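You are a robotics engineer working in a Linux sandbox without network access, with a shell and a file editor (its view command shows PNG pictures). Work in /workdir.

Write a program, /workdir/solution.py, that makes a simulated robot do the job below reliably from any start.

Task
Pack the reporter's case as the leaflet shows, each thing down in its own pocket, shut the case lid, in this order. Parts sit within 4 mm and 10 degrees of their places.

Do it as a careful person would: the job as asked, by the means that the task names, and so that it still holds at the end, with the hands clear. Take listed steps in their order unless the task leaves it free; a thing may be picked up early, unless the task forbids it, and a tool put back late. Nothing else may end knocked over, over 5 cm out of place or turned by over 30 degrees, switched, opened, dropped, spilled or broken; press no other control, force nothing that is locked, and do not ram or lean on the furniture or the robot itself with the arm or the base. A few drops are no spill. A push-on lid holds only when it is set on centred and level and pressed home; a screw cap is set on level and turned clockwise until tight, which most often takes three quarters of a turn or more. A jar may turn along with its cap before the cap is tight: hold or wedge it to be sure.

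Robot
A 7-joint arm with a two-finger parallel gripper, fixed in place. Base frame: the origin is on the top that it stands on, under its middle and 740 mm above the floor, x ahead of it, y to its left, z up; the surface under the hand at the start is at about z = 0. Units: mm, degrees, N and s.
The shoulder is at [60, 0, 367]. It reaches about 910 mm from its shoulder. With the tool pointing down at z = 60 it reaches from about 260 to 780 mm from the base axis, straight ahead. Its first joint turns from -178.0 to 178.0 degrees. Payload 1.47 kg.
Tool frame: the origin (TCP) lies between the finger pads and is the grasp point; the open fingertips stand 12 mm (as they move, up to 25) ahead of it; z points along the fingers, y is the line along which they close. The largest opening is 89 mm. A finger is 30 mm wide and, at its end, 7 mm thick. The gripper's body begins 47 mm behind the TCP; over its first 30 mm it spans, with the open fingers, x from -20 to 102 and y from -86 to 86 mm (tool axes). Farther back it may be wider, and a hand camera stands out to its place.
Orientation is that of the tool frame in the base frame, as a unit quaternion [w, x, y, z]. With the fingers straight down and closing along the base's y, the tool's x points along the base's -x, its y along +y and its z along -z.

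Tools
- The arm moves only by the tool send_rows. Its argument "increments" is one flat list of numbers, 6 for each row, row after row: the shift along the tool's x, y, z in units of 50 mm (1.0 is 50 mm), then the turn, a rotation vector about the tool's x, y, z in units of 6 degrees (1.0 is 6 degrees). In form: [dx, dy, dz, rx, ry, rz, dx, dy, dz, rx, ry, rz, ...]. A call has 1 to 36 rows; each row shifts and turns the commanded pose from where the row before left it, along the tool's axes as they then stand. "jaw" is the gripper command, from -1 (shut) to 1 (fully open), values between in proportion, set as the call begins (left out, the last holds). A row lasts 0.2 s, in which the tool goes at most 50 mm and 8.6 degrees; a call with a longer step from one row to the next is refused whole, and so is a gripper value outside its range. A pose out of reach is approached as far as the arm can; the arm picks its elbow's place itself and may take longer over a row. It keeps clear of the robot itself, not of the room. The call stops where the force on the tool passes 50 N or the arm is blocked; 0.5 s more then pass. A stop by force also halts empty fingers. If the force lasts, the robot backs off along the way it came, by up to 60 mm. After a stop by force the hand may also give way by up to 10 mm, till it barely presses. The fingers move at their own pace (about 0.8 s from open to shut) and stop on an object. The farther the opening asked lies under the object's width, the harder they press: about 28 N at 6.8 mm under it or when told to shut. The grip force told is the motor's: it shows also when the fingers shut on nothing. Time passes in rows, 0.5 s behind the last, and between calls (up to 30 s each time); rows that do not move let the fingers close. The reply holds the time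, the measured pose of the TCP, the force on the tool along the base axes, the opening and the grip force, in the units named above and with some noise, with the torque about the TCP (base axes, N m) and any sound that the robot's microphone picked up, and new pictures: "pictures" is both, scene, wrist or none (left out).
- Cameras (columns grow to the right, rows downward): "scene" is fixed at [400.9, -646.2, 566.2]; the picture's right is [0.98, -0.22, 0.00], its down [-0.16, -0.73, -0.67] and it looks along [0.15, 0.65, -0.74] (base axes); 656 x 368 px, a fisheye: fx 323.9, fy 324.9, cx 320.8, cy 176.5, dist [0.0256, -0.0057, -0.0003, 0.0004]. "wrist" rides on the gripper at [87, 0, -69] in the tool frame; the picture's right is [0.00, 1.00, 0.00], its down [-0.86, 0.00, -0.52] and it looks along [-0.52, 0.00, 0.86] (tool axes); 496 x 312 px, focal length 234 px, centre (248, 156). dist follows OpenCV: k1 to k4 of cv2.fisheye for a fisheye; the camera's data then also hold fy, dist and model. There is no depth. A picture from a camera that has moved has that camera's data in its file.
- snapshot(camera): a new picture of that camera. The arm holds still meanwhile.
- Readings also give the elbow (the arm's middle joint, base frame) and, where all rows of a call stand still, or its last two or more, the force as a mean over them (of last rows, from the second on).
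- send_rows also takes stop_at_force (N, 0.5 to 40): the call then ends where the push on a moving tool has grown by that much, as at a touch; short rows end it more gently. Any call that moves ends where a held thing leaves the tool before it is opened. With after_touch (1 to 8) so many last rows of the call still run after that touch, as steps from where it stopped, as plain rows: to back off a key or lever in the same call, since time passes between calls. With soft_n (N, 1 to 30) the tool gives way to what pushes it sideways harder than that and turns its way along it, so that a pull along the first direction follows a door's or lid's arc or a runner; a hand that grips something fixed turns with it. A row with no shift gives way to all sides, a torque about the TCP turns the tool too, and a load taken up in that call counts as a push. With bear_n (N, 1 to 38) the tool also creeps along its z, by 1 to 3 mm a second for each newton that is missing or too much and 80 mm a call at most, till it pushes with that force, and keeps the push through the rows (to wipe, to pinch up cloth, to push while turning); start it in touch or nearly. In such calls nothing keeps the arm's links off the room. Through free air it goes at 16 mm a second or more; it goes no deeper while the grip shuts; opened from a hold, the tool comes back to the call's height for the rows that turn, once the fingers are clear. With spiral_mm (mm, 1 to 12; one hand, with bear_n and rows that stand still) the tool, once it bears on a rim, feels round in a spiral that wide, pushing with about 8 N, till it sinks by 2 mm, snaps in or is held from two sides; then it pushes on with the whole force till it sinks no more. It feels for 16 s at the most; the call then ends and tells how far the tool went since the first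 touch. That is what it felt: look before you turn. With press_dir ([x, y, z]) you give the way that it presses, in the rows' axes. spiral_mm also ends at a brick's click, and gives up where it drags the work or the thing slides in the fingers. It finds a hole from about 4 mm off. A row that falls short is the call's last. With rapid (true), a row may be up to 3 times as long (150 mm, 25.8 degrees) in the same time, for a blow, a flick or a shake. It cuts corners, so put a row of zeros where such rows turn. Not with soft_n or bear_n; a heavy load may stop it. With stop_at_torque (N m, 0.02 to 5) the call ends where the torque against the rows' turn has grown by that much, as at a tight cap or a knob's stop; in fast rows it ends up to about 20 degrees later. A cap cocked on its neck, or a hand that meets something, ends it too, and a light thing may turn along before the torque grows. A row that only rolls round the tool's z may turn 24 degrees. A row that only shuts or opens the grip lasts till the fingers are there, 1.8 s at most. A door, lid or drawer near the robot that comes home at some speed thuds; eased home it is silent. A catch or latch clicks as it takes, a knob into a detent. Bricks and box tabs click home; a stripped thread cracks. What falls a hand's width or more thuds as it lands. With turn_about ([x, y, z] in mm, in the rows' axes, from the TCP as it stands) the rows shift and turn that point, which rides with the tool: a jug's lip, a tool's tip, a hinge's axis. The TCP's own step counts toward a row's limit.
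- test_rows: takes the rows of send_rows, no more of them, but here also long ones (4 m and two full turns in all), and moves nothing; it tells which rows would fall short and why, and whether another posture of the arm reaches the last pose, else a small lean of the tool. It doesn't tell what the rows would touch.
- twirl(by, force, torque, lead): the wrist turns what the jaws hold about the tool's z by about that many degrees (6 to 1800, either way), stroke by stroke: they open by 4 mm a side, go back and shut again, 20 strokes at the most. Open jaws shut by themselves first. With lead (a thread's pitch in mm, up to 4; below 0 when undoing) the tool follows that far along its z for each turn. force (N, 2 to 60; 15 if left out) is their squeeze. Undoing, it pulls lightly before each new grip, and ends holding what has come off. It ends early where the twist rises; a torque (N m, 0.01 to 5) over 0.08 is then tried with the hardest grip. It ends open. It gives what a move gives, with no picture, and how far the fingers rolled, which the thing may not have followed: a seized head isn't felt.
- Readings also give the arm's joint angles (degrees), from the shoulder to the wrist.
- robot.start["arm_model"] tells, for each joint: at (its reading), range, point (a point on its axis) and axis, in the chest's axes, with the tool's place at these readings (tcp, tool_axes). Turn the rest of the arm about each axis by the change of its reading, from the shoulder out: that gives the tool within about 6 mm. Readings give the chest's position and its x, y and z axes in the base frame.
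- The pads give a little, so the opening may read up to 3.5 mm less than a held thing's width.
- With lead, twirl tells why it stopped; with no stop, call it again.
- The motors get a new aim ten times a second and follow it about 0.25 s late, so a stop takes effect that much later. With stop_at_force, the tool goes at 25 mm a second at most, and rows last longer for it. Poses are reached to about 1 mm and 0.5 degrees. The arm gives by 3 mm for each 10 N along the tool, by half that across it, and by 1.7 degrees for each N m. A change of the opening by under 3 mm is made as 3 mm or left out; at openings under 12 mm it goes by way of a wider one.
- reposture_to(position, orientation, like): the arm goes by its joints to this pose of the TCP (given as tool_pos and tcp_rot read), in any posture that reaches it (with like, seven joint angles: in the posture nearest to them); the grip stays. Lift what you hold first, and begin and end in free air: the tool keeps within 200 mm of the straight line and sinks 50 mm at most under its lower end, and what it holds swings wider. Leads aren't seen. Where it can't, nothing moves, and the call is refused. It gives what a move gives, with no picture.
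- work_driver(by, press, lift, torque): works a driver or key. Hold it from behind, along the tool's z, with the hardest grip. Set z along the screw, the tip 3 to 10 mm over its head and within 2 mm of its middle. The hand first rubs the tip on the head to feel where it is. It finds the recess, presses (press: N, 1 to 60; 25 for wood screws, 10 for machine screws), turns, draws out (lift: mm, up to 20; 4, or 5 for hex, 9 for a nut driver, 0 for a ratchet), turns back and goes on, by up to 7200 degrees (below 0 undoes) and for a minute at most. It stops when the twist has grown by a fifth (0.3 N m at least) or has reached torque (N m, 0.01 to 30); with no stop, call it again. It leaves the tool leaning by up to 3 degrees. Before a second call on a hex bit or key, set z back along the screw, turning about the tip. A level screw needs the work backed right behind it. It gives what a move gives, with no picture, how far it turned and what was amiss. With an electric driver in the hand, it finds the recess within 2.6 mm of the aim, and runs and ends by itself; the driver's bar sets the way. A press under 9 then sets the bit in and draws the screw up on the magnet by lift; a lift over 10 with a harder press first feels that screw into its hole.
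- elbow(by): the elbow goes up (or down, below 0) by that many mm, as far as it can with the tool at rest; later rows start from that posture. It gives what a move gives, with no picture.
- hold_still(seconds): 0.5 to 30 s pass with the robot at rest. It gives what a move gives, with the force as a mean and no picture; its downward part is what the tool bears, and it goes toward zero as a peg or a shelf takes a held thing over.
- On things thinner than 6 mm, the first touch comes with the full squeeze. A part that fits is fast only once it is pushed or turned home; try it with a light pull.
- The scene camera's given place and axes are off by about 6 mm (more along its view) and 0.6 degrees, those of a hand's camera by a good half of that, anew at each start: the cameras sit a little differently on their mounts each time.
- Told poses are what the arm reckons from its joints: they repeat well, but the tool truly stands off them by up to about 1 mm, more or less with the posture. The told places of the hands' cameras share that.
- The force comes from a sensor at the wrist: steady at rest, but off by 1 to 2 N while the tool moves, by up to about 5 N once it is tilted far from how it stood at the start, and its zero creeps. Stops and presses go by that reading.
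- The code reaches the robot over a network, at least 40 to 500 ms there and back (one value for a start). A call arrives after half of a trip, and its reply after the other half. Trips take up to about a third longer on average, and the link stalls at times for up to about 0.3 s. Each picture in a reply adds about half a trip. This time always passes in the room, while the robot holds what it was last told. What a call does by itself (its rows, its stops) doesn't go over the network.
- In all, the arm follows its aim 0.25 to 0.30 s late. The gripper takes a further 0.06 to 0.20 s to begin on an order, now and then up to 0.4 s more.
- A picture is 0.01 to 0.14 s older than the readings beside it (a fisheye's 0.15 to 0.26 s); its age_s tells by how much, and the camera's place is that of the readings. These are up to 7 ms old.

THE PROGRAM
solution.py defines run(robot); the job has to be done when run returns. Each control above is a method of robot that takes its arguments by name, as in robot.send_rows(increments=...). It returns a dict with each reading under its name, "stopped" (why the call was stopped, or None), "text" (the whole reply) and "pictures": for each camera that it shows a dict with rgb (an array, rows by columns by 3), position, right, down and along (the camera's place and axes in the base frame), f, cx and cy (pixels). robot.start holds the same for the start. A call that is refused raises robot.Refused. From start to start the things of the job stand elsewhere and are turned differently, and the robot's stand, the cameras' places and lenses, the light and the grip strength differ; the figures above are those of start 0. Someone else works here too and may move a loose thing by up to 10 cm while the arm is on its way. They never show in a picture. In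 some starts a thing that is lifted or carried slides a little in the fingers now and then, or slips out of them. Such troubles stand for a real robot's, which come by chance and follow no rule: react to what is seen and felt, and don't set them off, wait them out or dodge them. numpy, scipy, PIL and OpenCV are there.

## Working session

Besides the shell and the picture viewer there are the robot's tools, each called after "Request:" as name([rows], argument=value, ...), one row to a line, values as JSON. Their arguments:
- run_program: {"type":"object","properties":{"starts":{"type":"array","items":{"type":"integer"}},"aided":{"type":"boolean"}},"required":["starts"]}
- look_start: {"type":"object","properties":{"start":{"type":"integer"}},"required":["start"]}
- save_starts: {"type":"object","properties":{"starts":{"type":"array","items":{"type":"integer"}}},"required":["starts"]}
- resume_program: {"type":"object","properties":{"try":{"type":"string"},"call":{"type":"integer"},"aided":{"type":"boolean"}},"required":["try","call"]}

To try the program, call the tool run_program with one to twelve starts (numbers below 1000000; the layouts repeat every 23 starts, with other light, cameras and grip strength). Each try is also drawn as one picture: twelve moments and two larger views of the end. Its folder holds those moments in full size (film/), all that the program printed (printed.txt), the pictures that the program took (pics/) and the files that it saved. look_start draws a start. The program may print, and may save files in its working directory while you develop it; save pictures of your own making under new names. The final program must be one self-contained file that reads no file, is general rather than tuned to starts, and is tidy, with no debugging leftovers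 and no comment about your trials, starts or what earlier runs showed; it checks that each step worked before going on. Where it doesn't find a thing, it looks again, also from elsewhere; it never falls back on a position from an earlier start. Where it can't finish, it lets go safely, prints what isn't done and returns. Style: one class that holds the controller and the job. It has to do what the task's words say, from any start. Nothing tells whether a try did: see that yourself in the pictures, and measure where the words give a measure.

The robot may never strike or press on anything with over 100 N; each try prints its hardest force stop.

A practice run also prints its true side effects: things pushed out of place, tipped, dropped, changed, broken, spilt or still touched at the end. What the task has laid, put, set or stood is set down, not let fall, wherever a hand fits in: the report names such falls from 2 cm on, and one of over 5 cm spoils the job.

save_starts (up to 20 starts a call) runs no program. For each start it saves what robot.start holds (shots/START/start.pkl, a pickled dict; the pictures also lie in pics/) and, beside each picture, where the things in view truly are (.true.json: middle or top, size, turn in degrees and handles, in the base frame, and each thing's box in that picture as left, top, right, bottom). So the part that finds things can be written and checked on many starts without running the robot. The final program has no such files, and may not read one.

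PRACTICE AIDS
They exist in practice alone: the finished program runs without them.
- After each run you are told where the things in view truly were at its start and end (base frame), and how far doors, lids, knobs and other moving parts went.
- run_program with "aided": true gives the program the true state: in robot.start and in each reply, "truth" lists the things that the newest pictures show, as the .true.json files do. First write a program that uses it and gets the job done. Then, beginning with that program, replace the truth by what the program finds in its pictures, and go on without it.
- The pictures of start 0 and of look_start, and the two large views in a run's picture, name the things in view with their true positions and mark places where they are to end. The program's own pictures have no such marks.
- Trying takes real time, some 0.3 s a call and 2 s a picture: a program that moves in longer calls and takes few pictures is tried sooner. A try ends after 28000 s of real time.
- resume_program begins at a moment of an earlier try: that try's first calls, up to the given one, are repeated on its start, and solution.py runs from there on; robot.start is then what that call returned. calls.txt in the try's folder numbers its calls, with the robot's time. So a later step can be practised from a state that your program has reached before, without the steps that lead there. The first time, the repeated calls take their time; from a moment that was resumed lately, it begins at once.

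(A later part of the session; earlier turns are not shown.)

```bash
cd /workdir && cat src/60_parts.py
```

```text
    # ------------------------------------------------------------------ matching parts to pictures

    @staticmethod
    def ramp(value, low, high):
        return np.clip((value - low) / (high - low), 0, 1)

    def tone(self, name, view):
        """How well each pixel matches a tone, from 0 to 1."""
        if name not in view.tones:
            red, green, blue = np.moveaxis(view.image, -1, 0)
            bright = view.image.max(-1)
            vivid = np.ptp(view.image, axis=-1) / bright
            if name in HUES:
                hue, width = HUES[name]
                off = np.degrees(np.arctan2(np.sqrt(3) * (green - blue), 2 * red - green - blue)) - hue
                match = self.ramp(np.abs((off + 180) % 360 - 180), width, 0.6 * width)
                match *= self.ramp(vivid * np.clip(bright / 1.5, 1, 2), 0.15, 0.35)
                match = (np.maximum(match, self.ramp(bright, 0.8, 0.5)) if name == "core"
                         else match * self.ramp(bright, 0.2, 0.4))
            else:
                match = self.ramp(vivid, 0.5, 0.3) * (self.ramp(bright, 1.1, 1.6) if name == "white" else 1)
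            view.tones[name] = match.astype(np.float32)
        return view.tones[name]

    @staticmethod
    def profile(kind):
        width, _, length = SHAPES[kind][1]
        return np.array(PROFILES.get(kind, [(-length / 2, width / 2), (length / 2, width / 2)]), float)

    @lru_cache(maxsize=None)
    def wires(self, kind, spacing):
        """Points on a part's edges, each with its direction, the two faces there, a weight and a sense."""
        shape, size = SHAPES[kind]
        half, found = np.array(size) / 2, []

        def straight(start, end, *rest):
            length = norm(end - start)
            count = int(np.clip(round(length / spacing), 1, 40 / spacing))
            for place in (np.arange(count) + 0.5) / count * (length - 3) + 1.5:
                found.append((start + place * (end - start) / length, (end - start) / length, *rest))

        def circle(x, z, radius, faces, *rest):
            for bearing in np.linspace(0, 2 * np.pi, max(8, int(6 * radius / spacing)), endpoint=False):
                out = np.array([np.cos(bearing), np.sin(bearing), 0])
                found.append(((x, 0, z) + radius * out, np.cross(UP, out), *[a * UP + b * out for a, b in faces], *rest))

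        if shape == "box":
            for axis, one, other in product(range(3), (-1, 1), (-1, 1)):
                along, a, b = np.roll(np.eye(3), -axis, axis=0) * [[1], [one], [other]]
                for face, inward in ((a, b), (b, a)):
                    middle = (a + b) * half - BEVELS.get(kind, 1.0) * inward
                    straight(middle - along * half, middle + along * half, face, (a + b) / np.sqrt(2), 0, 0)
        else:
            knots = self.profile(kind)
            slopes = np.diff(np.vstack([knots[0] * (1, 0), knots, knots[-1] * (1, 0)]), axis=0)
            faces = slopes[:, ::-1] * (-1, 1) / norm(slopes, axis=1, keepdims=True)
            for (z, radius), below, above in zip(knots, faces, faces[1:]):
                circle(0, z, radius, (below, above), 0.6 * (below @ above < 0.2), 0)
        for start, end, width, sense in PANELS.get(kind, []):
            corners = np.c_[(start, end, end, start), (-width, -width, width, width), np.full(4, half[2])]
            for a, b in zip(corners, np.roll(corners, -1, axis=0)):
                straight(a, b, UP, UP, 3, sense)
        for x, radius, sense in DISCS.get(kind, []):
            circle(x, half[2], radius, [(1, 0)] * 2, 2, sense)
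        for z, sense in BANDS.get(kind, []):
            circle(0, z, half[0], [(0, 1)] * 2, 1.5, sense)
        return [np.array(column, float) for column in zip(*found)]

    def eyes(self, poses, view):
        """Where the camera is in each pose's frame."""
        return np.einsum("nij,ni->nj", poses[:, :3, :3], self.eye(view) - poses[:, :3, 3])

    def outline(self, kind, poses, view, spacing):
        """The edges that a view shows of a part at each pose: points, directions, weights and senses."""
        points, directions, one, other, weight, senses = self.wires(kind, spacing)
        eyes = self.eyes(poses, view)
        one, other = ((eyes @ face.T - (points * face).sum(1)) / norm(eyes, axis=1)[:, None] for face in (one, other))
        weights = [((one > 0) ^ (other > 0)) + weight * (np.minimum(one, other) > 0) * (one + other > 0.7)]
        points = [np.broadcast_to(points, (len(poses),) + points.shape)]
        if SHAPES[kind][0] == "round":
            heights, radii = self.profile(kind).T
            low, high = heights[radii > radii.max() - 1][[0, -1]]
            away = np.hypot(eyes[:, 0], eyes[:, 1])
            count = int(np.clip((high - low) / spacing, 2, 70 / spacing))
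            for side, z in product((-1, 1), np.linspace(low + 3, high - 3, count)):
                radius = np.interp(z, heights, radii)
                bearing = np.arctan2(eyes[:, 1], eyes[:, 0]) + side * np.arccos(radius / np.maximum(away, radius))
                points.append(np.c_[radius * np.cos(bearing), radius * np.sin(bearing), z + 0 * bearing][:, None])
                weights.append((away > 0.25 * np.abs(eyes[:, 2]) + radius)[:, None])
                directions, senses = np.vstack([directions, UP]), np.append(senses, 0)
        return np.concatenate(points, 1), directions, np.concatenate(weights, 1), senses

    @staticmethod
    def edge_maps(view):
        """For eight directions, how clearly an edge of that direction passes near each pixel."""
        if view.edges is None:
            dx, dy = (cv2.Sobel(view.image, -1, *order, scale=1 / 8) for order in ((1, 0), (0, 1)))
            whole = (dx ** 2 + dy ** 2).mean(2) + 1e-9
            maps = []
            for slant in np.arange(8) * np.pi / 8:
                part = ((dy * np.cos(slant) - dx * np.sin(slant)) ** 2).mean(2)
                clear = (part / (part + (2 * view.faint) ** 2) * (part / whole) ** 2).astype(np.float32)
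                maps.append(cv2.GaussianBlur(clear, (0, 0), 0.8))
            view.edges = np.array(maps)
        return view.edges

    def pixel_index(self, view, points):
        pixels = np.clip(np.rint(self.project(view, points)), 0, np.array(view.image.shape[1::-1]) - 1)
        return pixels[..., 1].astype(int), pixels[..., 0].astype(int)

    def fronted(self, kind, poses, view):
        """The poses, those of a round part turned about its axis till x points to the camera."""
        if SHAPES[kind][0] == "box":
            return poses
        eyes, turned = self.eyes(poses, view), poses.copy()
        turned[:, :3, :3] @= Rotation.from_rotvec(np.arctan2(eyes[:, 1:2], eyes[:, :1]) * UP).as_matrix()
        return turned

    def contrasts(self, marks, poses, view):
        """For each mark and pose: how much lighter its light points look, and how well its face shows."""
        eyes, light = self.eyes(poses, view), np.log(view.image.mean(2))
        for face, *points in marks:
            dark, bright = (light[self.pixel_index(view, self.carry(poses, some))] for some in points)
            yield bright - dark, self.ramp(eyes @ face / norm(eyes, axis=1), 0.3, 0.8)

    def colour_match(self, kind, poses, view, solids=()):
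        """How well the view's colours agree with the part at each pose, where no solid hides it, from 0 to 1."""
        poses, tones = self.fronted(kind, poses, view), 1.0
        for name, points in TONES[kind]:
            points = self.carry(poses, points)
            covered = self.hidden(self.eye(view), points.reshape(-1, 3), solids, 0).reshape(len(poses), -1)
            tones *= np.average(self.tone(name, view)[self.pixel_index(view, points)], 1, 1.02 - covered)
        agreed, weight = 0.07 if kind in CONTRASTS else 0.1, 0.1
        for lighter, shown in self.contrasts(CONTRASTS.get(kind, []), poses, view):
            agreed, weight = agreed + shown * np.clip(lighter / 0.25, -1, 1).mean(1), weight + shown
        return tones * np.maximum(agreed / weight, 0)

    def rough_match(self, kind, poses, views, seen):
        """How well each of many poses agrees with the colours and edges in the views that see it."""
        total = np.zeros(len(poses))
        for view, clarity in zip(views, seen):
            visible = clarity > 0
            if not visible.any():
                continue
            points, directions, weights, _ = self.outline(kind, poses[visible], view, 12)
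            which, wire = np.nonzero(weights)
            owners = poses[visible][which]
            at = np.einsum("nij,nj->ni", owners[:, :3, :3], points[which, wire]) + owners[:, :3, 3]
            along = self.project(view, at + np.einsum("nij,nj->ni", owners[:, :3, :3], directions[wire]))
            along -= self.project(view, at)
            slant = np.rint(np.arctan2(along[:, 1], along[:, 0]) * 8 / np.pi).astype(int) % 8
            clear = self.edge_maps(view)[(slant, *self.pixel_index(view, at))] * weights[which, wire]
            edges = np.bincount(which, clear, len(weights)) / (weights.sum(1) + 1e-9)
            total[visible] += clarity[visible] * edges * (0.1 + 0.9 * self.colour_match(kind, poses[visible], view))
        return total / (np.sum(seen, axis=0) + 0.5)

    def edges_of(self, kind, pose, views, reach, solids):
        """For each view, the part's outline points in sight and the picture's edges next to them."""
        found = []
        for view in views:
            clarity = self.clarity(view, pose[:3, 3])
            if not clarity:
                continue
            (points,), directions, (weights,), senses = self.outline(kind, pose[None], view, 2.5)
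            seen = (weights > 0) & self.in_sight(view, self.carry(pose, points), solids)
            if seen.sum() < 4:
                continue
            points = points[seen]
            pixels = self.project(view, self.carry(pose, points))
            along = self.project(view, self.carry(pose, points + 0.1 * directions[seen])) - pixels
            across = along[:, ::-1] * (1, -1) / (norm(along, axis=1, keepdims=True) + 1e-9)
            offsets, strength = self.find_edges(view, pixels, across, reach, senses[seen])
            found.append(Record(view=view, points=points, across=across, offsets=offsets, weights=weights[seen],
                                edge=(pixels * across).sum(1) + offsets, trust=self.ramp(strength / view.faint, 0.6, 2.6),
                                share=clarity * weights[seen].sum() / weights.sum()))
        return found

    def fit_part(self, kind, pose, views, reaches, solids, freedom=np.eye(6), stiffness=0.3):
        """Moves a pose, within the freedom given, till the part's outline lies on the pictures' edges."""
        def misses(change):
            moved = self.nudged(pose, change @ freedom)
            return np.concatenate([((self.project(f.view, self.carry(moved, f.points)) * f.across).sum(1) - f.edge)
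                                   * np.sqrt(f.trust * f.weights) for f in found])

        for reach in reaches:
            found = self.edges_of(kind, pose, views, reach, solids)
            if found:
                pose = self.nudged(pose, self.descend(misses, len(freedom), 0.25 * reach, stiffness) @ freedom)
        return pose

    def match(self, kind, pose, views, solids):
        """How well a part at this pose explains the views (0 to 1), and how much of it they show."""
        found = self.edges_of(kind, pose, views, 2, solids)
        shown = sum(f.share for f in found)
        scores = [np.average(f.trust * np.exp(-0.5 * (f.offsets / 1.1) ** 2), weights=f.weights)
                  * (0.1 + 0.9 * self.colour_match(kind, pose[None], f.view, solids)[0]) * f.share for f in found]
        return sum(scores) / max(shown, 1e-9), shown

    # ------------------------------------------------------------------ finding the parts

    def rests(self, kind):
        """The ways a part can rest on a level surface, as (turn, headings to try)."""
        shape, size = SHAPES[kind]
        if shape == "round":
            lying = (self.turn(y=90), range(0, 360, 3 if size[2] > 100 else 15))
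            return [lying] if size[2] > 100 else [(np.eye(4), [0]), lying]
        if size[0] > 60:
            return [(np.eye(4), range(0, 360, 6)), (self.turn(x=90), range(0, 360, 8))]
        if size[0] == size[1]:
            return [(np.eye(4), range(0, 360, 11)), (self.turn(x=90), range(0, 360, 12))]
        return [(turn, range(0, 180, 12)) for turn in (np.eye(4), self.turn(x=90), self.turn(y=90))]

    def half_height(self, kind, pose):
        shape, size = SHAPES[kind]
        lean = np.abs(pose[2, :3])
        return (lean @ size if shape == "box" else np.hypot(*lean[:2]) * size[0] + lean[2] * size[2]) / 2

    def foot(self, kind, pose):
        return pose[2, 3] - self.half_height(kind, pose)

    def levelled(self, kind, pose):
        """The pose turned on the spot into the nearest way of resting level."""
        up = pose[2, :3]
        if SHAPES[kind][0] == "round" and abs(up[2]) < 0.7:
            level = up * (1, 1, 0) / norm(up[:2])
        else:
            level = np.eye(3)[np.abs(up).argmax()] * np.sign(up)
        axis = np.cross(level, up)
        return pose @ self.turn(*axis / (norm(axis) + 1e-12) * self.angle(level, up))

    def near(self, point, solids, within=150):
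        return [solid for solid in solids if self.distance(solid, point) < within]

    def right_way_round(self, kind, pose, views):
        """Of the poses with the same outline, the one that the part's fine marks speak for."""
        if kind not in FINE_MARKS:
            return pose @ self.turn(x=180) if kind == "tape" and pose[2, 2] < 0 else pose
        poses = np.array([pose @ self.turn(*half_turn) for half_turn in 180 * np.eye(4, 3, -1)])
        votes = 0.15 * poses[:, 2, 2]
        for view in views:
            if self.in_sight(view, pose[None, :3, 3], self.lid_solids())[0]:
                marks = list(self.contrasts(FINE_MARKS[kind], poses, view))
                votes += (sum(lighter.mean(1) * shown for lighter, shown in marks)
                          / (sum(shown for _, shown in marks) + 0.5))
        return poses[votes.argmax()]

    def measure(self, kind, pose, views, solids, reaches=(4, 3, 2, 2)):
        """The part's pose from a guess. Where it rests level on a known surface, that is used too."""
        solids = self.near(pose[:3, 3], solids)
        pose = self.fit_part(kind, pose, views, reaches, solids)
        score, shown = self.match(kind, pose, views, solids)
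        level = self.levelled(kind, pose)
        foot = self.foot(kind, level)
        floors = [0, BOARD_TOP, RACK_TOP, FOAM_TOP, CRADLE_FLOOR if kind == "microphone" else BOARD_TOP]
        floors += [RACK_FLOOR] * len(self.near(np.append(pose[:2, 3], RACK_FLOOR), self.racks(), 0))
        floors += [pocket.floor for pocket in self.pockets if norm((self.seat(pocket) - pose)[:2, 3]) < 12]
        floor = min(floors, key=lambda height: abs(height - foot))
        if norm(self.turn_between(pose, level)) < 10 and abs(foot - floor) < 4:
            level[2, 3] += floor - foot
            level = self.fit_part(kind, level, views, (2, 2), solids, np.eye(6)[[0, 1, 5]])
            level_score = self.match(kind, level, views, solids)[0]
            if level_score > 0.85 * score:
                return Record(kind=kind, pose=level, score=max(score, level_score), shown=shown, level=True)
        return Record(kind=kind, pose=pose, score=score, shown=shown, level=False)

    def plausible(self, fit, but=None):
        """Whether a part could be there: resting on something, and neither in a rack nor in another part."""
        points = self.part_balls(fit.kind, fit.pose)[:, :3]
        inner = (points + fit.pose[:3, 3]) / 2
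        others = [self.body(thing.kind, thing.pose) for thing in self.things if thing is not but]
        in_rack = fit.level and abs(points[:, 2].min() - RACK_FLOOR) < 0.5 and SHAPES[fit.kind][1][1] < 20
        firm = self.ground() + ([] if in_rack and fit.pose[2, 2] > 0.9 else self.racks())
        return (all(self.distance(solid, inner).min() > 0 for solid in others + firm)
                and all(self.distance(solid, points).min() > -4 for solid in firm)
                and any(self.distance(solid, points).min() < 4 for solid in self.ground() + self.scenery(but)))

    def spots(self, area):
        """Places where a part may rest within an area (x from, x to, y from, y to) of the board frame."""
        x, y = (values.ravel() for values in np.meshgrid(np.arange(*area[:2], 2.5), np.arange(*area[2:], 2.5)))
        beyond = np.maximum(np.abs(x) - BOARD_SIZE[0] / 2, np.abs(y) - BOARD_SIZE[1] / 2)
        flat = self.carry(self.board, np.c_[x, y, 0 * x])
        rack = np.min([self.distance(solid, flat + 20 * UP) for solid in self.racks()], axis=0) < 0
        case = self.distance(self.case_solid(), flat + 20 * UP) < 0
        cradle = (np.abs(x - CRADLE[0][0][0]) < 4) & (y < -CASE_SIZE[1] / 2)
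        levels = ((beyond > -3, 0), ((beyond < 50) & ~rack & ~case, BOARD_TOP), (rack, RACK_FLOOR), (rack, RACK_TOP),
                  (cradle, CRADLE_FLOOR), (case, FOAM_TOP))
        spots = np.vstack([flat[where] + height * UP for where, height in levels])
        return spots[np.min([self.distance(solid, spots + 25 * UP) for solid in self.fixtures()], axis=0) > 0]

    def guesses(self, kind, spots, seen, views):
        """Poses worth a closer fit for a kind of part, the best first."""
        name, anchor = CUES[kind]
        cues = [self.tone(name, view) if name else self.edge_maps(view).mean(0) for view in views]
        cues = [cv2.GaussianBlur(cue, (0, 0), min(SHAPES[kind][1]) / 4.5) for cue in cues]
        patches = np.unique(spots // (30, 30, 1), axis=0, return_inverse=True)[1].ravel()
        poses, sights = [], []
        for turn, headings in self.rests(kind):
            anchors = spots + UP * (self.half_height(kind, turn) + turn[2, :3] @ anchor)
            cue = sum(np.sqrt(cue[self.pixel_index(view, anchors)]) * visible
                      for cue, view, visible in zip(cues, views, seen)) / (seen.sum(0) + 0.5)
            order = np.lexsort((-cue, patches))
            leaders = order[np.arange(len(order)) - np.searchsorted(patches[order], patches[order]) < 30]
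            best = leaders[np.argsort(-cue[leaders])[:300 + 200 * self.missing(kind) if name in HUES else 2500]]
            turns = np.array([self.board @ self.turn(z=heading) @ turn for heading in headings])
            some = np.repeat(turns, len(best), axis=0)
            some[:, :3, 3] = np.tile(anchors[best], (len(turns), 1)) - some[:, :3, :3] @ anchor
            visible = np.tile(seen[:, best], len(turns))
            tipped, index = self.tipped_over_edge(kind, some)
            some, visible = np.concatenate([some, tipped]), np.concatenate([visible, visible[:, index]], axis=1)
            colour = sum(self.colour_match(kind, some, view) * sees for view, sees in zip(views, visible))
            best = np.argsort(-colour / (visible.sum(0) + 0.5))[:15000 if kind == "white wallet" else 4000]
            poses.append(some[best])
            sights.append(visible[:, best])
        poses = np.concatenate(poses)
        scores = self.rough_match(kind, poses, views, np.concatenate(sights, axis=1))
        while scores.max() > 0.05:
            pose = poses[scores.argmax()]
            yield pose
            alike = poses[:, :3, 2] @ pose[:3, 2] > 0.9
            scores[norm(poses[:, :3, 3] - pose[:3, 3], axis=1) < 12 * alike] = 0

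    def tipped_over_edge(self, kind, poses):
        """The upright poses near the board's edge, tilted as if they hung over it, and their indices."""
        size = SHAPES[kind][1]
        places = self.carry(inv(self.board), poses[:, :3, 3])
        tipped, indices = [poses[:0]], [np.zeros(0, int)]
        for axis, side, slope in product((0, 1), (-1, 1), (13, 26)):
            beyond = side * places[:, axis] - BOARD_SIZE[axis] / 2
            index = np.flatnonzero((beyond > -3) & (beyond < 25) & (poses[:, 2, 2] > 0.9) & (size[1] > 20))
            some = self.turn(*np.cross(UP, side * self.board[:3, axis]) * slope) @ poses[index]
            some[:, :3, 3] = poses[index, :3, 3]
            some[:, 2, 3] = size[2] / 2 + 7
            tipped.append(some)
            indices.append(index)
        return np.concatenate(tipped), np.concatenate(indices)

    def missing(self, kind):
        return (sum(pocket.kind == kind for pocket in self.pockets)
                - sum(thing.kind == kind for thing in self.things))

    def detect(self, views, area, strictness=1.0):
        """Adds the missing parts that the views show within the area, the clearest matches first."""
        spots = self.spots(area)
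        seen = np.array([self.in_sight(view, spots + 30 * UP, self.fixtures() + self.foam())
                         * self.clarity(view, spots + 30 * UP) for view in views])
        free, fits = seen.sum(0) > 1, []
        for thing in self.things:
            free &= self.distance(self.body(thing.kind, thing.pose), spots + 8 * UP) > 0
        for kind in filter(self.missing, SHAPES if free.any() else ()):
            guesses = list(islice(self.guesses(kind, spots[free], seen[:, free], views), 3 + 5 * self.missing(kind)))
            guesses += [self.seat(pocket) for pocket in self.pockets if pocket.kind == kind and not pocket.thing]
            fits += [self.measure(kind, guess, views, self.scenery()) for guess in guesses]
        self.dbg.setdefault('fits', []).extend(fits)  # DEV
        for fit in sorted(fits, key=lambda fit: -fit.score * fit.shown / (fit.shown + 0.5)):
            if self.missing(fit.kind) and self.plausible(fit):
                score, shown = self.match(fit.kind, fit.pose, views, self.near(fit.pose[:3, 3], self.scenery()))
                fit.score = score  # DEV
                if score > strictness * CLEAR_MATCH.get(fit.kind, 0.35) and shown > 1:
                    self.things.append(Record(kind=fit.kind, pose=self.right_way_round(fit.kind, fit.pose, views),
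                                              level=fit.level, views=list(views), pocket=None))
                    self.register(self.things[-1])
                    fit.used = self.things[-1]  # DEV
```

```bash
cd /workdir && cat src/70_plan.py
```

```text
    # ------------------------------------------------------------------ planning grasps

    @lru_cache(maxsize=None)
    def holds(self, kind):
        """The ways to hold a part: the tool's poses in the part's frame, the widths, and costs for a weak hold.

        A long box can also be held askew, by its edges, which is good enough to fetch it from far away.
        """
        shape, size = SHAPES[kind]
        tools, widths, costs = [], [], []
        for yaw in [0] if size[0] == size[1] else [0, 180] if size[0] > 60 else [0, 90]:
            length, width = size[1::-1] if yaw == 90 else size[:2]
            x, z = np.meshgrid(np.arange(1 - length / 2, length / 2, 2.0) if shape == "box" else [0.0],
                               np.arange(1 - size[2] / 2, size[2] / 2 - 0.5))
            face = np.c_[x.ravel(), np.zeros(x.size), z.ravel()]
            if shape == "round":
                face = face[np.interp(face[:, 2], *self.profile(kind).T) > width / 2 - 0.6]
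            for pitch in np.arange(-180, 180, 7.5):
                turn = self.turn(y=pitch) @ self.turn(x=180)
                across, _, ahead = (face @ turn[:3, :3]).T
                for aside, depth in product(np.arange(-40, 41, 4), np.arange(-24, 16, 1.5)):
                    touch = self.ramp(np.abs(across - aside), 15, 10) * self.ramp(np.abs(depth - 15 - ahead), 15, 11)
                    extent = touch.sum() if shape == "round" else np.sqrt(2 * touch.sum())
                    if extent > 6:
                        lever = abs(touch @ face[:, np.argmax(size)]) / touch.sum() * (max(size) > 60)
                        costs.append(120 / extent + 0.15 * lever + 0.25 * abs(touch @ across / touch.sum() - aside))
                        tools.append(self.turn(z=yaw) @ turn @ self.shift(aside, 0, depth - self.tip(width - 1.5)))
                        widths.append(width)
        tools, widths, costs = np.array(tools), np.array(widths), np.array(costs)
        found = [(tools, widths, costs)]
        for roll in (-28, -21, -14, -7, 7, 14, 21, 28) if size[0] > 60 else ():
            width = 2 * self.half_height(kind, self.turn(x=90 - abs(roll)))
            found.append((self.turn(x=roll) @ tools, 0 * widths + width, costs + 15 + abs(roll)))
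        return [np.concatenate(column) for column in zip(*found)]

    def twins(self, kind, pose):
        """The poses in which the part fills the same space and looks the same."""
        shape, size = SHAPES[kind]
        if shape == "round":
            towards = pose[2, :2] if abs(pose[2, 2]) < 0.99 else self.case[:3, 0] @ pose[:3, :2]
            pose = pose @ self.turn(z=np.degrees(np.arctan2(towards[1], towards[0])))
        step = 10 if shape == "round" else 90 if size[0] == size[1] else 180 if size[0] < 60 else 360
        return np.array([pose @ self.turn(z=yaw) for yaw in range(0, 360, step)])

    def seat(self, pocket):
        """The pose of a part in its pocket: grille, dots and red button point along the case's y."""
        size = SHAPES[pocket.kind][1]
        turn = self.turn(x=-90) if size[2] > 100 else self.turn(z=90) if size[0] > 60 else np.eye(4)
        return self.case @ self.shift(pocket.x, pocket.y, pocket.floor + self.half_height(pocket.kind, turn)) @ turn

    @staticmethod
    def lean_cost(cosine, steepest):
        lean = np.degrees(np.arccos(np.clip(cosine, -1, 1))) / steepest
        return np.where(lean < 1, 20 * lean ** 2 + 5 * lean, np.inf)

    def access(self, thing, poses, holds, opening, floors, steepest):
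        """For each hold, the least cost of having the hand on the part at one of these poses, and which."""
        tools = (poses[None] @ holds[:, None]).reshape(-1, 4, 4)
        costs = self.lean_cost(-tools[:, 2, 2], steepest)
        obstacles = self.obstacles(but=thing)
        balls = self.hand_balls(opening)
        balls[balls[:, 3] > 7, 3] += 2

        def charge(cost_of):
            live = np.flatnonzero(np.isfinite(costs))
            if len(live):
                costs[live] += cost_of(tools[live])

        def tightness(room, least):
            return np.where(room > least, 25 / np.maximum(room, 0.1) - 25 / 8, np.inf)

        def reach(some):
            arm = self.postures(some)
            free = arm.usable & (self.arm_room(arm.elbow, arm.wrist, obstacles) > 8)
            return np.where(free, 6 * self.ramp(arm.span, 610, 645) + 6 * self.ramp(arm.joints[:, 3], 150, 175)
                            + 6 * self.ramp(arm.joints[:, 5], 25, 0), np.inf)

        def way_in(some):
            ways = [some @ self.shift(0, 0, -back) for back in (0, 20, APPROACH)] + [self.shift(0, 0, 45) @ some]
            return tightness(np.min([self.hand_room(way, balls, obstacles, 8.0) for way in ways], axis=0), 0.7)

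        for barred in self.barred:
            alike = (tools[:, :3, :3] * barred[:3, :3]).sum((1, 2)) > 2.5
            costs += 30 * (alike & (norm(tools[:, :3, 3] - barred[:3, 3], axis=1) < 30))
        charge(lambda some: np.where(self.hand_room(some, self.finger_balls(opening - 6), floors) > 1.2, 0, np.inf))
        charge(lambda some: np.where(self.hand_room(some, balls, obstacles + floors, 1.0) > 0.7, 0, np.inf))
        charge(reach)
        charge(lambda some: 0.1 * reach(some @ self.shift(0, 0, -APPROACH)) + 0.1 * reach(self.shift(0, 0, 80) @ some))
        charge(way_in)
        costs = costs.reshape(len(holds), len(poses))
        return costs.min(1), costs.argmin(1)

    def plan(self, thing, targets, pocket=None):
        """The best hold for taking a thing to one of the target poses, or None."""
        floors, steepest = self.ground(), 46 if pocket else 62
        if thing is self.held:
            hold = inv(thing.grip)
            (cost,), (where,) = self.access(thing, targets, hold[None], thing.width + RELEASE,
                                            floors + self.foam(pocket), steepest + 8)
            return Record(hold=hold, target=targets[where], pocket=pocket) if cost < np.inf else None
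        holds, widths, costs = self.holds(thing.kind)
        sources = self.twins(thing.kind, thing.pose)
        bounds = costs.copy()
        for poses, limit in ((sources, 62), (targets, steepest)):
            bounds += self.lean_cost((-poses[:, 2, :3] @ holds[:, :3, 2].T).max(0), limit)
        best = Record(cost=np.inf)
        for width in np.intersect1d(widths, SHAPES[thing.kind][1] if pocket else widths):
            order = [i for i in np.argsort(bounds) if widths[i] == width and bounds[i] < np.inf]
            size = 6000 // max(len(sources), len(targets))
            for batch in (np.array(order[first:first + size]) for first in range(0, len(order), size)):
                if bounds[batch[0]] > best.cost - 1:
                    break
                put, where = self.access(thing, targets, holds[batch], width + RELEASE, floors + self.foam(pocket), steepest)
                batch, where, put = (values[put < np.inf] for values in (batch, where, put))
                for margin, penalty in ((10, 0), (5, 5)) if len(batch) else ():
                    take, which = self.access(thing, sources, holds[batch], width + margin,
                                              floors + self.foam(thing.pocket), 62)
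                    total = costs[batch] + put + take + penalty
                    i = total.argmin()
                    if total[i] < best.cost:
                        best = Record(cost=total[i], hold=holds[batch[i]], width=width, opening=width + margin,
                                      source=sources[which[i]], target=targets[where[i]], pocket=pocket)
        return best if best.cost < np.inf else None

    def plan_to_pocket(self, thing, pocket):
        seat = self.seat(pocket)
        upright = thing.kind == "microphone" or thing.pose[2, 2] > 0.7 or thing is self.held
        return self.plan(thing, self.twins(thing.kind, seat), pocket) if upright else None

    def plan_to_board(self, thing, away=0.0):
        """A plan to set a thing down, upright if it can be, where the board is free and in easy reach."""
        x, y = np.meshgrid(np.arange(-20, 131, 15.0), [side * y for side in (-1, 1) for y in range(190, 371, 15)])
        spots = self.carry(self.board, np.c_[x.ravel(), y.ravel(), np.full(x.size, BOARD_TOP)])
        obstacles = self.obstacles(but=thing) + self.foam()
        room = np.min([self.distance(solid, spots + 10 * UP) for solid in obstacles], axis=0)
        way, reach = (norm((spots - point)[:, :2], axis=1) for point in (thing.pose[:3, 3], self.shoulder))
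        merit = (np.minimum(room, 45 + max(SHAPES[thing.kind][1]) / 3) - 0.03 * way - 100 * (way < away)
                 - 0.3 * np.maximum(np.abs(reach - 510) - 130, 0))
        rests = [turn for turn, _ in self.rests(thing.kind)]
        for turn in rests:
            left = merit.copy()
            for _ in range(3):
                spot = spots[left.argmax()] + UP * self.half_height(thing.kind, turn)
                left[norm((spots - spot)[:, :2], axis=1) < 60] = -np.inf
                targets = np.array([self.shift(*spot) @ self.turn(z=yaw) @ turn for yaw in range(0, 360, 15)])
                balls = self.part_balls(thing.kind, np.eye(4))
                on_board = np.abs(self.carry(inv(self.board) @ targets, 0.7 * balls[:, :3])[..., :2]) < np.divide(BOARD_SIZE, 2)
                targets = targets[(self.hand_room(targets, balls, obstacles) > 14) & on_board.all((1, 2))]
                plan = self.plan(thing, targets) if len(targets) else None
                if plan:
                    return plan
        return None
```

```bash
cd /workdir && cat src/80_job.py src/99_tail.py; cat dev/common.py dev/full.py dev/collect.py off.py t_det.py ed.py build.sh sy.sh
```

```text
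    # ------------------------------------------------------------------ keeping track of things

    def register(self, thing):
        """Notes a part as packed if it sits in a pocket of its own kind."""
        for pocket in self.pockets:
            if pocket.kind == thing.kind and not pocket.thing:
                seat = self.seat(pocket)
                turn = min(norm(self.turn_between(twin, thing.pose)) for twin in self.twins(thing.kind, seat))
                if norm((seat - thing.pose)[:3, 3]) < 3.5 and turn < 9:
                    thing.pocket, pocket.thing = pocket, thing

    def track_case(self, views):
        """Brings the case's pose, and that of what is packed, up to date. Tells whether the views show it there."""
        solids = self.obstacles() + ([self.body(self.held.kind, self.tool @ self.held.grip)] if self.held else [])
        case, _, share, count = self.fit_case(self.case, views, (5, 3, 2, 2), solids)
        self.say(' case', (inv(self.case) @ case)[:2, 3], self.turn_between(self.case, case)[2], share, count)  # DEV
        if share > 0.55:
            self.move_case(case)
        return share > 0.55 or not count

    def move_case(self, case):
        for thing in self.things:
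            if thing.pocket:
                thing.pose = case @ inv(self.case) @ thing.pose
        self.case = case

    def refind_case(self):
        """Looks from high up for a case that is no longer where it was."""
        views = self.survey(INSIDE, 3, 400)
        fits = [self.fit_case(case, views, (6, 4, 3, 2, 2)) for case in [self.case, *map(self.spot_case, views)]]
        case, _, share, _ = max(fits, key=lambda fit: fit[3])
        self.say('refind case', (inv(self.case) @ case)[:2, 3], self.turn_between(self.case, case)[2], share)  # DEV
        if share > 0.45:
            self.move_case(case)

    def search(self, place=None):
        """Looks for the missing parts: round a place if one is given, then everywhere, near and far."""
        rounds = [([(area, 6) for area in SIDES], 250, 1.0),
                  ([(SIDES[1], 7), (INSIDE, 4), (SIDES[0], 7)], 215, 0.9), ([(EVERYWHERE, 16)], 290, 0.75)]
        if place is not None:
            x, y, _ = self.carry(inv(self.board), place)
            rounds.insert(0, ([((x - 140, x + 140, y - 140, y + 140), 5)], 235, 1.0))
        self.set_jaws(0)
        for areas, height, strictness in rounds:
            views = [view for area, count in areas for view in self.survey(area, count, height)]
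            if not self.track_case(views):
                self.refind_case()
            elif self.case_views:
                self.case, self.mount, _, _ = self.fit_case(self.case, self.case_views + views, (3, 2, 2),
                                                            self.lid_solids(), unknowns=9)
                self.board = self.case
            self.case_views = []
            bounds = np.array([area for area, _ in areas])
            self.detect(views, np.where([0, 1, 0, 1], bounds.max(0), bounds.min(0)), strictness)
            self.say('search', len(views), 'missing', list(filter(self.missing, SHAPES)))  # DEV
            if not any(map(self.missing, SHAPES)):
                break

    def refind(self, thing):
        """Forgets a part that doesn't seem to be where it was and looks for it. Tells whether it had moved."""
        self.say('REFIND', thing.kind)  # DEV
        self.things = [other for other in self.things if other is not thing]
        if thing.pocket:
            thing.pocket.thing = None
        self.search(thing.pose[:3, 3])
        self.say(' found', [(self.carry(inv(self.board), t.pose[:3, 3]).round(1).tolist(), round(self.angle(t.pose[:3, 2], UP)), bool(t.pocket)) for t in self.things[-1:] if t.kind == thing.kind])  # DEV
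        return all(norm((other.pose - thing.pose)[:3, 3]) > 4 for other in self.things)

    def confirm(self, thing, view):
        """Refines a part's pose by a close view. Tells whether the view shows the part there."""
        solids = self.near(thing.pose[:3, 3], self.scenery(but=thing))
        if thing.level:
            pose = self.fit_part(thing.kind, thing.pose, [view], (5, 3, 2), solids, np.eye(6)[[0, 1, 5]])
        else:
            pose = self.fit_part(thing.kind, thing.pose, thing.views + [view], (3, 2, 2), solids)
            pose = self.fit_part(thing.kind, pose, [view], (4, 2), solids, np.eye(6)[:2])
        score, shown = self.match(thing.kind, pose, [view], solids)
        self.say(' seen', pose[:3, 3] - thing.pose[:3, 3], self.turn_between(thing.pose, pose)[2], 'score', score, shown)  # DEV
        self.rec('seen', thing.kind, pose, view)  # DEV
        if score > 0.25:
            thing.pose = pose
        return score > 0.25

    def gone(self, thing, view):
        """Whether the view shows a loose part's place well, but not the part."""
        if thing.pocket or norm(thing.pose[:3, 3] - self.eye(view)) > 280:
            return False
        score, shown = self.match(thing.kind, thing.pose, [view], self.scenery(but=thing))
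        return shown > 0.8 and score < 0.1

    # ------------------------------------------------------------------ taking and putting

    def holding(self):
        """Whether the fingers stand apart as the part in them should make them."""
        least = SOFT_GRIP[self.held.kind] + 1 if self.held.kind in SOFT_GRIP else 0.6 * self.held.width
        return least < self.opening < self.held.width + 3

    def let_go(self, opening):
        """Opens the jaws and draws the hand back."""
        self.set_jaws(opening)
        self.held = None
        self.glide(self.aim @ self.shift(0, 0, -APPROACH), 10)

    def take(self, thing, plan):
        """Looks at a part from close by, grips it and lifts it. Tells whether the hand now holds it."""
        self.say('take', thing.kind, 'cost', plan.cost, 'to', 'pocket' if plan.pocket else self.carry(inv(self.board), plan.target[:3, 3]), 'lean', *[self.angle((q @ plan.hold)[:3, 2], -UP) for q in (plan.source, plan.target)])  # DEV
        hold, back = inv(thing.pose) @ plan.source @ plan.hold, self.shift(0, 0, -APPROACH)
        self.set_jaws(plan.opening)
        if not self.travel(thing.pose @ hold @ back):
            self.say(' NO WAY')  # DEV
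            self.barred.append(thing.pose @ hold)
            return False
        view = self.look()
        doubted = [other for other in self.things if other is not thing and self.gone(other, view)]
        if not self.confirm(thing, view):
            doubted = [thing]
        goal = thing.pose @ hold
        if not doubted:
            self.glide(goal @ back)
            if self.touch(goal) < 2:
                self.set_jaws(SOFT_GRIP.get(thing.kind, 0))
                slack = (inv(self.tool) @ goal)[:3, 3] * (1, 0, 1)
                self.held, thing.grip, thing.width = thing, self.shift(*slack) @ inv(plan.hold), plan.width
                self.say(' grip', self.opening, self.force)  # DEV
                if self.holding():
                    self.rise()
                    return True
            self.let_go(plan.opening)
        if not self.refind(doubted[0] if doubted else thing):
            self.barred.append(goal)
        return False

    def check_grip(self, view, resting=None):
        """Measures how the held part sits in the fingers.

        One view can't tell a slide downwards from a slide across the pads. It is taken to be
        downwards, unless the part has been felt to rest at a known height.
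        """
        kind, pose = self.held.kind, self.tool @ self.held.grip
        closing = self.tool[:3, 1]
        across = np.cross(closing, UP) / norm(np.cross(closing, UP))
        slide, starts, firm = np.cross(closing, across), (0, 4, 8), [(*closing, 0, 0, 0)]
        if resting is not None:
            pose = self.shift(*slide / slide[2] * (resting - self.foot(kind, pose))) @ pose
            slide, starts, firm = across, (0, 4, -4), firm + [(*across, 0, 0, 0)]
        loose = [firm[0], (*slide, 0, 0, 0), (0, 0, 0, *closing)] if self.held.width in SHAPES[kind][1] else np.eye(6)
        solids = self.near(pose[:3, 3], self.scenery())
        poses = [self.fit_part(kind, pose, [view], (3, 2), solids, np.array(firm))]
        poses += [self.fit_part(kind, self.shift(*slide * start) @ pose, [view], (6, 5, 4, 3, 2), solids, np.array(loose))
                  for start in starts]
        scores = np.array([self.match(kind, fit, [view], solids)[0] - 0.005 * norm((fit - pose)[:3, 3])
                           - 0.01 * norm(self.turn_between(fit, pose)) for fit in poses])
        scores[1:] *= 0.87
        best = poses[scores.argmax()] if scores.max() > 0.15 else pose
        self.say(' in hand', resting, self.tool[:3, :3].T @ (best - self.tool @ self.held.grip)[:3, 3], self.held.grip[:3, :3] @ self.turn_between(pose, best), np.array(scores))  # DEV
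        self.rec('held', kind, best, view)  # DEV
        self.held.grip = inv(self.tool) @ best

    def over(self, target, height):
        """The tool's pose that has the held part over a target pose, with its foot at this height."""
        return self.shift(0, 0, height - self.foot(self.held.kind, target)) @ target @ inv(self.held.grip)

    def held_foot(self):
        return self.foot(self.held.kind, self.tool @ self.held.grip)

    def bring(self, plan):
        """Carries the held part over its target and looks at both. Tells whether the plan still stands."""
        if not self.travel(self.over(plan.target, CARRY_HEIGHT)):
            self.say(' NO WAY')  # DEV
            self.barred.append(plan.target @ plan.hold)
            return False
        view, case = self.look(), self.case
        if not self.holding():
            return False
        self.check_grip(view)
        if plan.pocket and not self.track_case([view]):
            self.refind_case()
            return False
        plan.target = self.case @ inv(case) @ plan.target
        x, y, z = (plan.target @ (inv(self.held.grip) - plan.hold))[:3, 3]
        return np.hypot(x, y) < 4 and z > -3 and norm(self.turn_between(inv(self.held.grip), plan.hold)) < 7

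    def lower(self, plan):
        """Lowers the held part till it stands, feeling round a pocket's rim. Tells whether it is down."""
        floor, height = self.foot(self.held.kind, plan.target), CARRY_HEIGHT
        for number, (x, y) in enumerate(TAPS):
            target = self.shift(*self.tool[:3, :2] @ (x, y) * (1, 1, 0)) @ plan.target
            self.glide(self.over(target, height), 5)
            self.touch(self.over(target, floor - 9), step=4)
            self.say(' tap', number, 'off', self.case[:3, :3].T @ (self.tool @ self.held.grip - plan.target)[:3, 3], self.force, self.opening)  # DEV
            if not self.holding():
                return False
            if self.held_foot() < floor + 2.5 or not plan.pocket:
                return self.held_foot() < floor + 9
            view, grip, felt = self.look(), self.held.grip, self.held_foot()
            self.check_grip(view)
            if self.held_foot() < floor + 2.5:
                return True
            if max(felt, self.held_foot()) < FOAM_TOP - 6:
                self.touch(self.shift(0, 0, floor - 5 - self.held_foot()) @ self.aim, force=12, step=2)
                if number or self.held_foot() < floor + 3:
                    return True
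            elif felt > FOAM_TOP + 10 and self.held_foot() > FOAM_TOP + 6:
                return False
            elif felt > FOAM_TOP - 6:
                self.held.grip = grip
                self.check_grip(view, resting=FOAM_TOP)
            height = FOAM_TOP + 6
            self.glide(self.shift(0, 0, height - self.held_foot()) @ self.aim, 5)
        return False

    def deliver(self, plan):
        """Sets the held part down at the plan's target or, failing that, on the board."""
        thing, pocket = self.held, plan.pocket
        for attempt in range(6):
            if not self.holding():
                self.say(' LOST', self.opening)  # DEV
                self.held, thing.pose = None, self.shift(*(thing.pose + self.tool)[:3, 3] / 2)
                self.rise()
                self.refind(thing)
                return
            thing.pose = self.tool @ thing.grip
            if attempt:
                plan = pocket and attempt < 3 and self.plan_to_pocket(thing, pocket) or self.plan_to_board(thing) or plan
            if self.bring(plan):
                if self.lower(plan):
                    break
                pocket = None
                self.rise()
        else:
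            self.touch(self.shift(0, 0, -self.held_foot() - 5) @ self.aim)
        thing.pose = self.levelled(thing.kind, self.tool @ thing.grip)
        thing.pose[2, 3], thing.level, thing.views = plan.target[2, 3], True, []
        self.let_go(thing.width + RELEASE)
        if self.confirm(thing, self.look()):
            self.register(thing)
            if thing.pocket or not plan.pocket:
                return
        self.refind(thing)

    # ------------------------------------------------------------------ the job

    def next_move(self, pocket):
        """The part to move next, and how, to get this pocket filled: straight in, to a better place, or out of the way."""
        loose = [thing for thing in self.things if not thing.pocket]
        wanted = [thing for thing in loose if thing.kind == pocket.kind]
        beside = [thing for thing in loose if thing.kind != pocket.kind and any(
            self.distance(self.body(other.kind, other.pose), self.part_balls(thing.kind, thing.pose)[:, :3]).min() < 45
            for other in wanted)]
        for things, planner in ((wanted, lambda thing: self.plan_to_pocket(thing, pocket)), (wanted, self.plan_to_board),
                                (beside, lambda thing: self.plan_to_board(thing, away=100))):
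            options = [(thing, plan) for thing, plan in zip(things, map(planner, things)) if plan]
            if options:
                return min(options, key=lambda option: option[1].cost)
        return None, None

    def fill(self, pocket):
        """Brings a part of the right kind into the pocket."""
        for _ in range(8):
            if pocket.thing:
                return
            thing, plan = self.next_move(pocket)
            if plan is None:
                self.say('NO PLAN', pocket.kind)  # DEV
                return
            if self.take(thing, plan):
                self.deliver(plan)

    def inspect(self):
        """Looks over the packed case, and looks again for any part that isn't seen in its pocket."""
        self.set_jaws(0)
        views = self.survey(INSIDE, 4, 240)
        for thing in [pocket.thing for pocket in self.pockets if pocket.thing]:
            fit = self.measure(thing.kind, thing.pose, views, self.scenery(but=thing))
            self.say('inspect', thing.kind, self.case[:3, :3].T @ (fit.pose - self.seat(thing.pocket))[:3, 3], fit.level, fit.score)  # DEV
            if fit.score < 0.25 or norm((fit.pose - self.seat(thing.pocket))[:3, 3]) > 3.5:
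                self.refind(thing)

    def pack(self):
        """Fills the pockets step by step. Tells whether all parts are seen to be in."""
        self.search()
        for _ in range(3):
            for step in self.steps:
                for pocket in step + step:
                    self.fill(pocket)
            self.inspect()
            if all(pocket.thing for pocket in self.pockets):
                return True
            if any(map(self.missing, SHAPES)):
                self.search()
        return False

    def lid_way(self, side, roll):
        """Tool poses for the shut fingers: down behind the lid, then round with it till it is nearly shut."""
        tips = [self.carry(self.lid_pose(angle), (np.interp(angle, (15, 55), (182, 168)),
                                                  np.interp(angle, (15, 55), (0, side)), LID_PARTS[0][1][2]))
                for angle in np.arange(LID_OPEN + 6, 9, -1.5)]
        hand = self.turn(z=self.turn_between(np.eye(4), self.case)[2] + roll) @ self.turn(x=180)
        return np.array([self.shift(*tip + self.tip(0) * UP - 7 * self.case[:3, 0]) @ hand
                         for tip in [tips[0] + 90 * UP] + tips])

    def shut_lid(self):
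        """Swings the lid over and presses it till its catch takes. Tells whether it then lies flat."""
        self.set_jaws(0)
        for side, roll in product((-90, -125, 90), (90, -90)):
            way = self.lid_way(side, roll)
            if self.postures(way).usable.all() and self.travel(way[0]):
                if self.touch(way[1]) < 3:
                    break
                self.glide(way[0])
        else:
            return False
        self.follow(way[2:38], stop_at_force=30)
        self.follow(self.line(self.aim, way[38], 5) + list(way[39:]), stop_at_force=30)
        self.lid_angle = 0
        flat = self.aim.copy()
        flat[2, 3] = HINGE[2] + LID_PARTS[0][1][2] + self.tip(0)
        for force in (12, 22, 32, 40):
            self.touch(self.shift(0, 0, -16) @ flat, force, step=2)
            self.glide(self.shift(0, 0, 18) @ flat, 5)
            gap = self.touch(self.shift(0, 0, -8) @ flat, force=2, step=1.5) - 8
            self.say('lid', force, 'gap', gap)  # DEV
            if abs(gap) < 2.5:
                break
        return abs(gap) < 2.5

    def do_job(self):
        undone = "the case was not found"
        try:
            if self.find_case():
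                undone = "the lid is not shut"
                if self.pack() and self.shut_lid():
                    undone = None
                self.glide(self.shift(0, 0, max(0, 260 - self.aim[2, 3])) @ self.aim)
        except self.robot.Refused as refusal:
            print("The robot refused a move:", refusal)
            self.aim = self.tool.copy()
            if self.held:
                self.touch(self.shift(0, 0, -self.held_foot() - 5) @ self.aim)
                self.let_go(self.held.width + RELEASE)
        empty = ", ".join(pocket.kind for pocket in self.pockets if not pocket.thing)
        print(f"Not done: {undone}; not packed: {empty or 'nothing'}." if undone else "The case is packed and shut.")


def run(robot):
    CasePacker(robot).do_job()

import pickle, time as _time, traceback
class Spy:
    """Dev wrapper: logs every call and reply."""
    def __init__(s, robot):
        s._r = robot; s.start = robot.start; s.Refused = robot.Refused; s.log = [('start', {}, robot.start)]; s.truth = robot.start.get('truth'); s.t = 0
    def __getattr__(s, name):
        f = getattr(s._r, name)
        def g(**kw):
            r = f(**kw); s.log.append((name, kw, r))
            if r.get('truth'): s.truth = r['truth']
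            s.t = r.get('time', s.t)
            if r.get('stopped'): print('  #%d STOP' % (len(s.log) - 1), name, r['stopped'][8:].replace('the force on the tool changed by as much as was asked','touch')[:70].split(';')[0], r.get('contact_force'))
            for l in r['text'].split('\n'):
                if 'sound' in l or 'heard' in l: print('  #%d' % (len(s.log) - 1), l)
            return r
        return g
    def save(s):
        pickle.dump(s.log, open('log.pkl', 'wb'))
NAME={'field recorder':'recorder','interview microphone':'microphone','teal battery pack':'battery','green spare cell':'cell','barrel adaptor':'adaptor','red card wallet':'red wallet','blue card wallet':'blue wallet','white card wallet':'white wallet','gaffer tape roll':'tape','purple earphone pod':'pod','yellow wind muff':'muff','news cube':'cube'}
def run(robot):
    import io, contextlib, re, copy
    robot = Spy(robot); p = CasePacker(robot); t0 = _time.time(); p.dbg = {}; out = io.StringIO(); states = {}
    nm = p.next_move
    def next_move(pocket):
        states[len(robot.log) - 1] = (p.case, p.board, p.mount, [(t.kind, t.pose, t.level, p.pockets.index(t.pocket) if 0 else [i for i, q in enumerate(p.pockets) if q is t.pocket]) for t in p.things], list(p.barred))
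        return nm(pocket)
    p.next_move = next_move
    try:
        with contextlib.redirect_stdout(out):
            p.do_job()
    except Exception:
        out.write(traceback.format_exc())
    finally:
        robot.save(); pickle.dump((p.board, p.mount), open('cal2.pkl', 'wb')); pickle.dump(p.dbg.get('rec'), open('rec.pkl', 'wb')); pickle.dump(states, open('states.pkl', 'wb'))
        text = out.getvalue(); open('say.txt', 'w').write(text); L = text.strip().split('\n')
        print('; '.join(l[:60] for l in L[:-2] if re.search('REFIND|LOST|NO |REFUSED|refind|tap [3-9]|passed|blocked', l))[:900]); print('\n'.join(L[-2:]))
        print('END t=%.0f calls=%d real=%.0f takes=%d retaps=%d' % (robot.t, len(robot.log), _time.time() - t0, text.count('] take '), len(re.findall('tap [1-9]', text))))
def run(robot):
    robot = Spy(robot); p = CasePacker(robot); p.say = lambda *a: 0
    def detect(*a): raise StopIteration
    p.detect = detect
    try:
        p.find_case(); p.search()
    except StopIteration: pass
    finally:
        robot.save(); pickle.dump((p.board, p.mount), open('cal2.pkl', 'wb'))
"""offline helpers"""
import pickle,glob,os,time
os.system('cd /workdir; cat src/[0-8]*.py > packer.py')
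from packer import *
from mont import mont
np.set_printoptions(suppress=True,linewidth=200)
def load(run,cal=True):
    log=pickle.load(open(run+'/log.pkl','rb'))
    p=CasePacker(Record(start=log[0][2]));views=[];truth={}
    for i,(n,kw,r) in enumerate(log):
        if 'tool_pos' in r: p.note(r)
        for t in r.get('truth') or []: truth[(t['name'],tuple(t['centre']))]=t
        if 'wrist' in (r.get('pictures') or {}):
            v=p.make_view(r['pictures']['wrist']);v.rgb=r['pictures']['wrist']['rgb'];v.i=i;v.truth=r.get('truth');views.append(v)
    if cal:
        if os.path.exists(run+'/cal2.pkl'): p.case,p.mount=pickle.load(open(run+'/cal2.pkl','rb'));p.board=p.case
        else:
            p.case=p.fit_case(p.spot_case(views[0]),views[:1],(4,3,2,2))[0];p.calibrate(views[:4]);pickle.dump((p.case,p.mount),open(run+'/cal2.pkl','wb'))
    p.log=log
    return p,views,list(truth.values())
def wire(p,v,solids,s=2,im=None,col=(0,255,255)):
    if im is None: im=cv2.resize(v.rgb[:,:,::-1],None,fx=s,fy=s,interpolation=cv2.INTER_CUBIC)
    for so in solids:
        if so.round:
            a=np.linspace(0,2*np.pi,25);L=[np.c_[np.cos(a),np.sin(a),a*0+z] for z in (-1,1)]
        else:
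            q=np.array([(-1,-1),(-1,1),(1,1),(1,-1),(-1,-1)]);L=[np.c_[q,np.full(5,z)] for z in (-1,1)]+[np.array([(*c,-1),(*c,1)]) for c in q[:4]]
        for l in L:
            P=p.carry(so.pose,l*so.half)
            if (p.carry(inv(v.told),P)[:,2]<20).any(): continue
            u=(p.project(v,P)+.5)*s-.5
            cv2.polylines(im,[np.round(u*16).astype(np.int32)],False,col,1,cv2.LINE_AA,4)
    return im
SURVEYS=sorted(glob.glob('/workdir/runs/00[67]_start*'),key=lambda r:int(r.split('start')[1]))
NAME={'field recorder':'recorder','interview microphone':'microphone','teal battery pack':'battery','green spare cell':'cell','barrel adaptor':'adaptor','red card wallet':'red wallet','blue card wallet':'blue wallet','white card wallet':'white wallet','gaffer tape roll':'tape','purple earphone pod':'pod','yellow wind muff':'muff','news cube':'cube'}
"""t_det.py RUNGLOB... : first-survey detection vs truth"""
from off import *
import sys
from multiprocessing import Pool
cv2.setNumThreads(1)
def one(r):
    p,V,T=load(r);t0=time.time();p.dbg={};views=V[4:14]
    p.detect(views,(-215,190,-450,480))
    T=[t for v in V[:14] for t in v.truth or []]
    s=r.split('/')[-1]+' %.0fs '%(time.time()-t0)
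    for k in SHAPES:
        tr=[np.array(t['centre']) for t in T if NAME.get(t['name'])==k]
        F=[f for f in p.dbg['fits'] if f.kind==k]
        used=[f for f in F if hasattr(f,'used')]
        rest=max([f.score for f in F if p.plausible(f)]+[0])
        s+=k[:4]+':'
        for f in used:
            e=min([norm(f.pose[:3,3]-c) for c in tr]+[999])
            s+='%d%s%s,'%(f.score*100,'' if e<1.7 or e==999 else '(E%.1f)'%e if e<25 else '(BAD)','' if f.level else 't%d'%p.angle(f.used.pose[:3,2],UP))
            if k in('battery','recorder') and tr:
                y=[t['yaw'] for t in T if NAME.get(t['name'])==k][0];d=(np.degrees(np.arctan2(*f.used.pose[1::-1,0]))-y+180)%360-180
                if abs(d)>1: s+='(yaw%.0f)'%d
            if f.used.pose[2,2]<-.5: s+='(UPSIDE)'
        s+=('MISS' if p.missing(k) else '')+'/%d '%(rest*100)
    so=[p.body(t.kind,t.pose) for t in p.things]
    mont([wire(p,v,so,1.0) for v in views],4,1,r+'/det.png')
    return s
if __name__=='__main__':
    R=[r for a in sys.argv[1:] for r in sorted(glob.glob('runs/'+a))]
    with Pool(2) as P:
        for s in P.imap(one,R): print(s,flush=True)
def sub(f,a,b,n=1):
    s=open('/workdir/src/'+f).read(); assert a in s,(f,a); open('/workdir/src/'+f,'w').write(s.replace(a,b) if n==0 else s.replace(a,b,n))
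#!/bin/bash
# usage: build.sh [dev tail]   (no argument: final, DEV lines stripped)
cd /workdir
cat src/[0-8]*.py > packer.py
if [ -n "$1" ]; then cat packer.py dev/common.py "$1" > solution.py; else cat packer.py src/99_tail.py | grep -v '# DEV$' > solution.py; fi
python3 -m py_compile solution.py
#!/bin/bash
# sy.sh RUNDIR from to
grep -v 'STOP.*row [0-9]*: touch' runs/$1/say.txt | awk -v a=$2 -v b=$3 '{ if (match($0,/[0-9]+/)) {n=substr($0,RSTART,RLENGTH)+0; if (n>=a && n<=b) print} }' | cut -c1-${4:-150}
```

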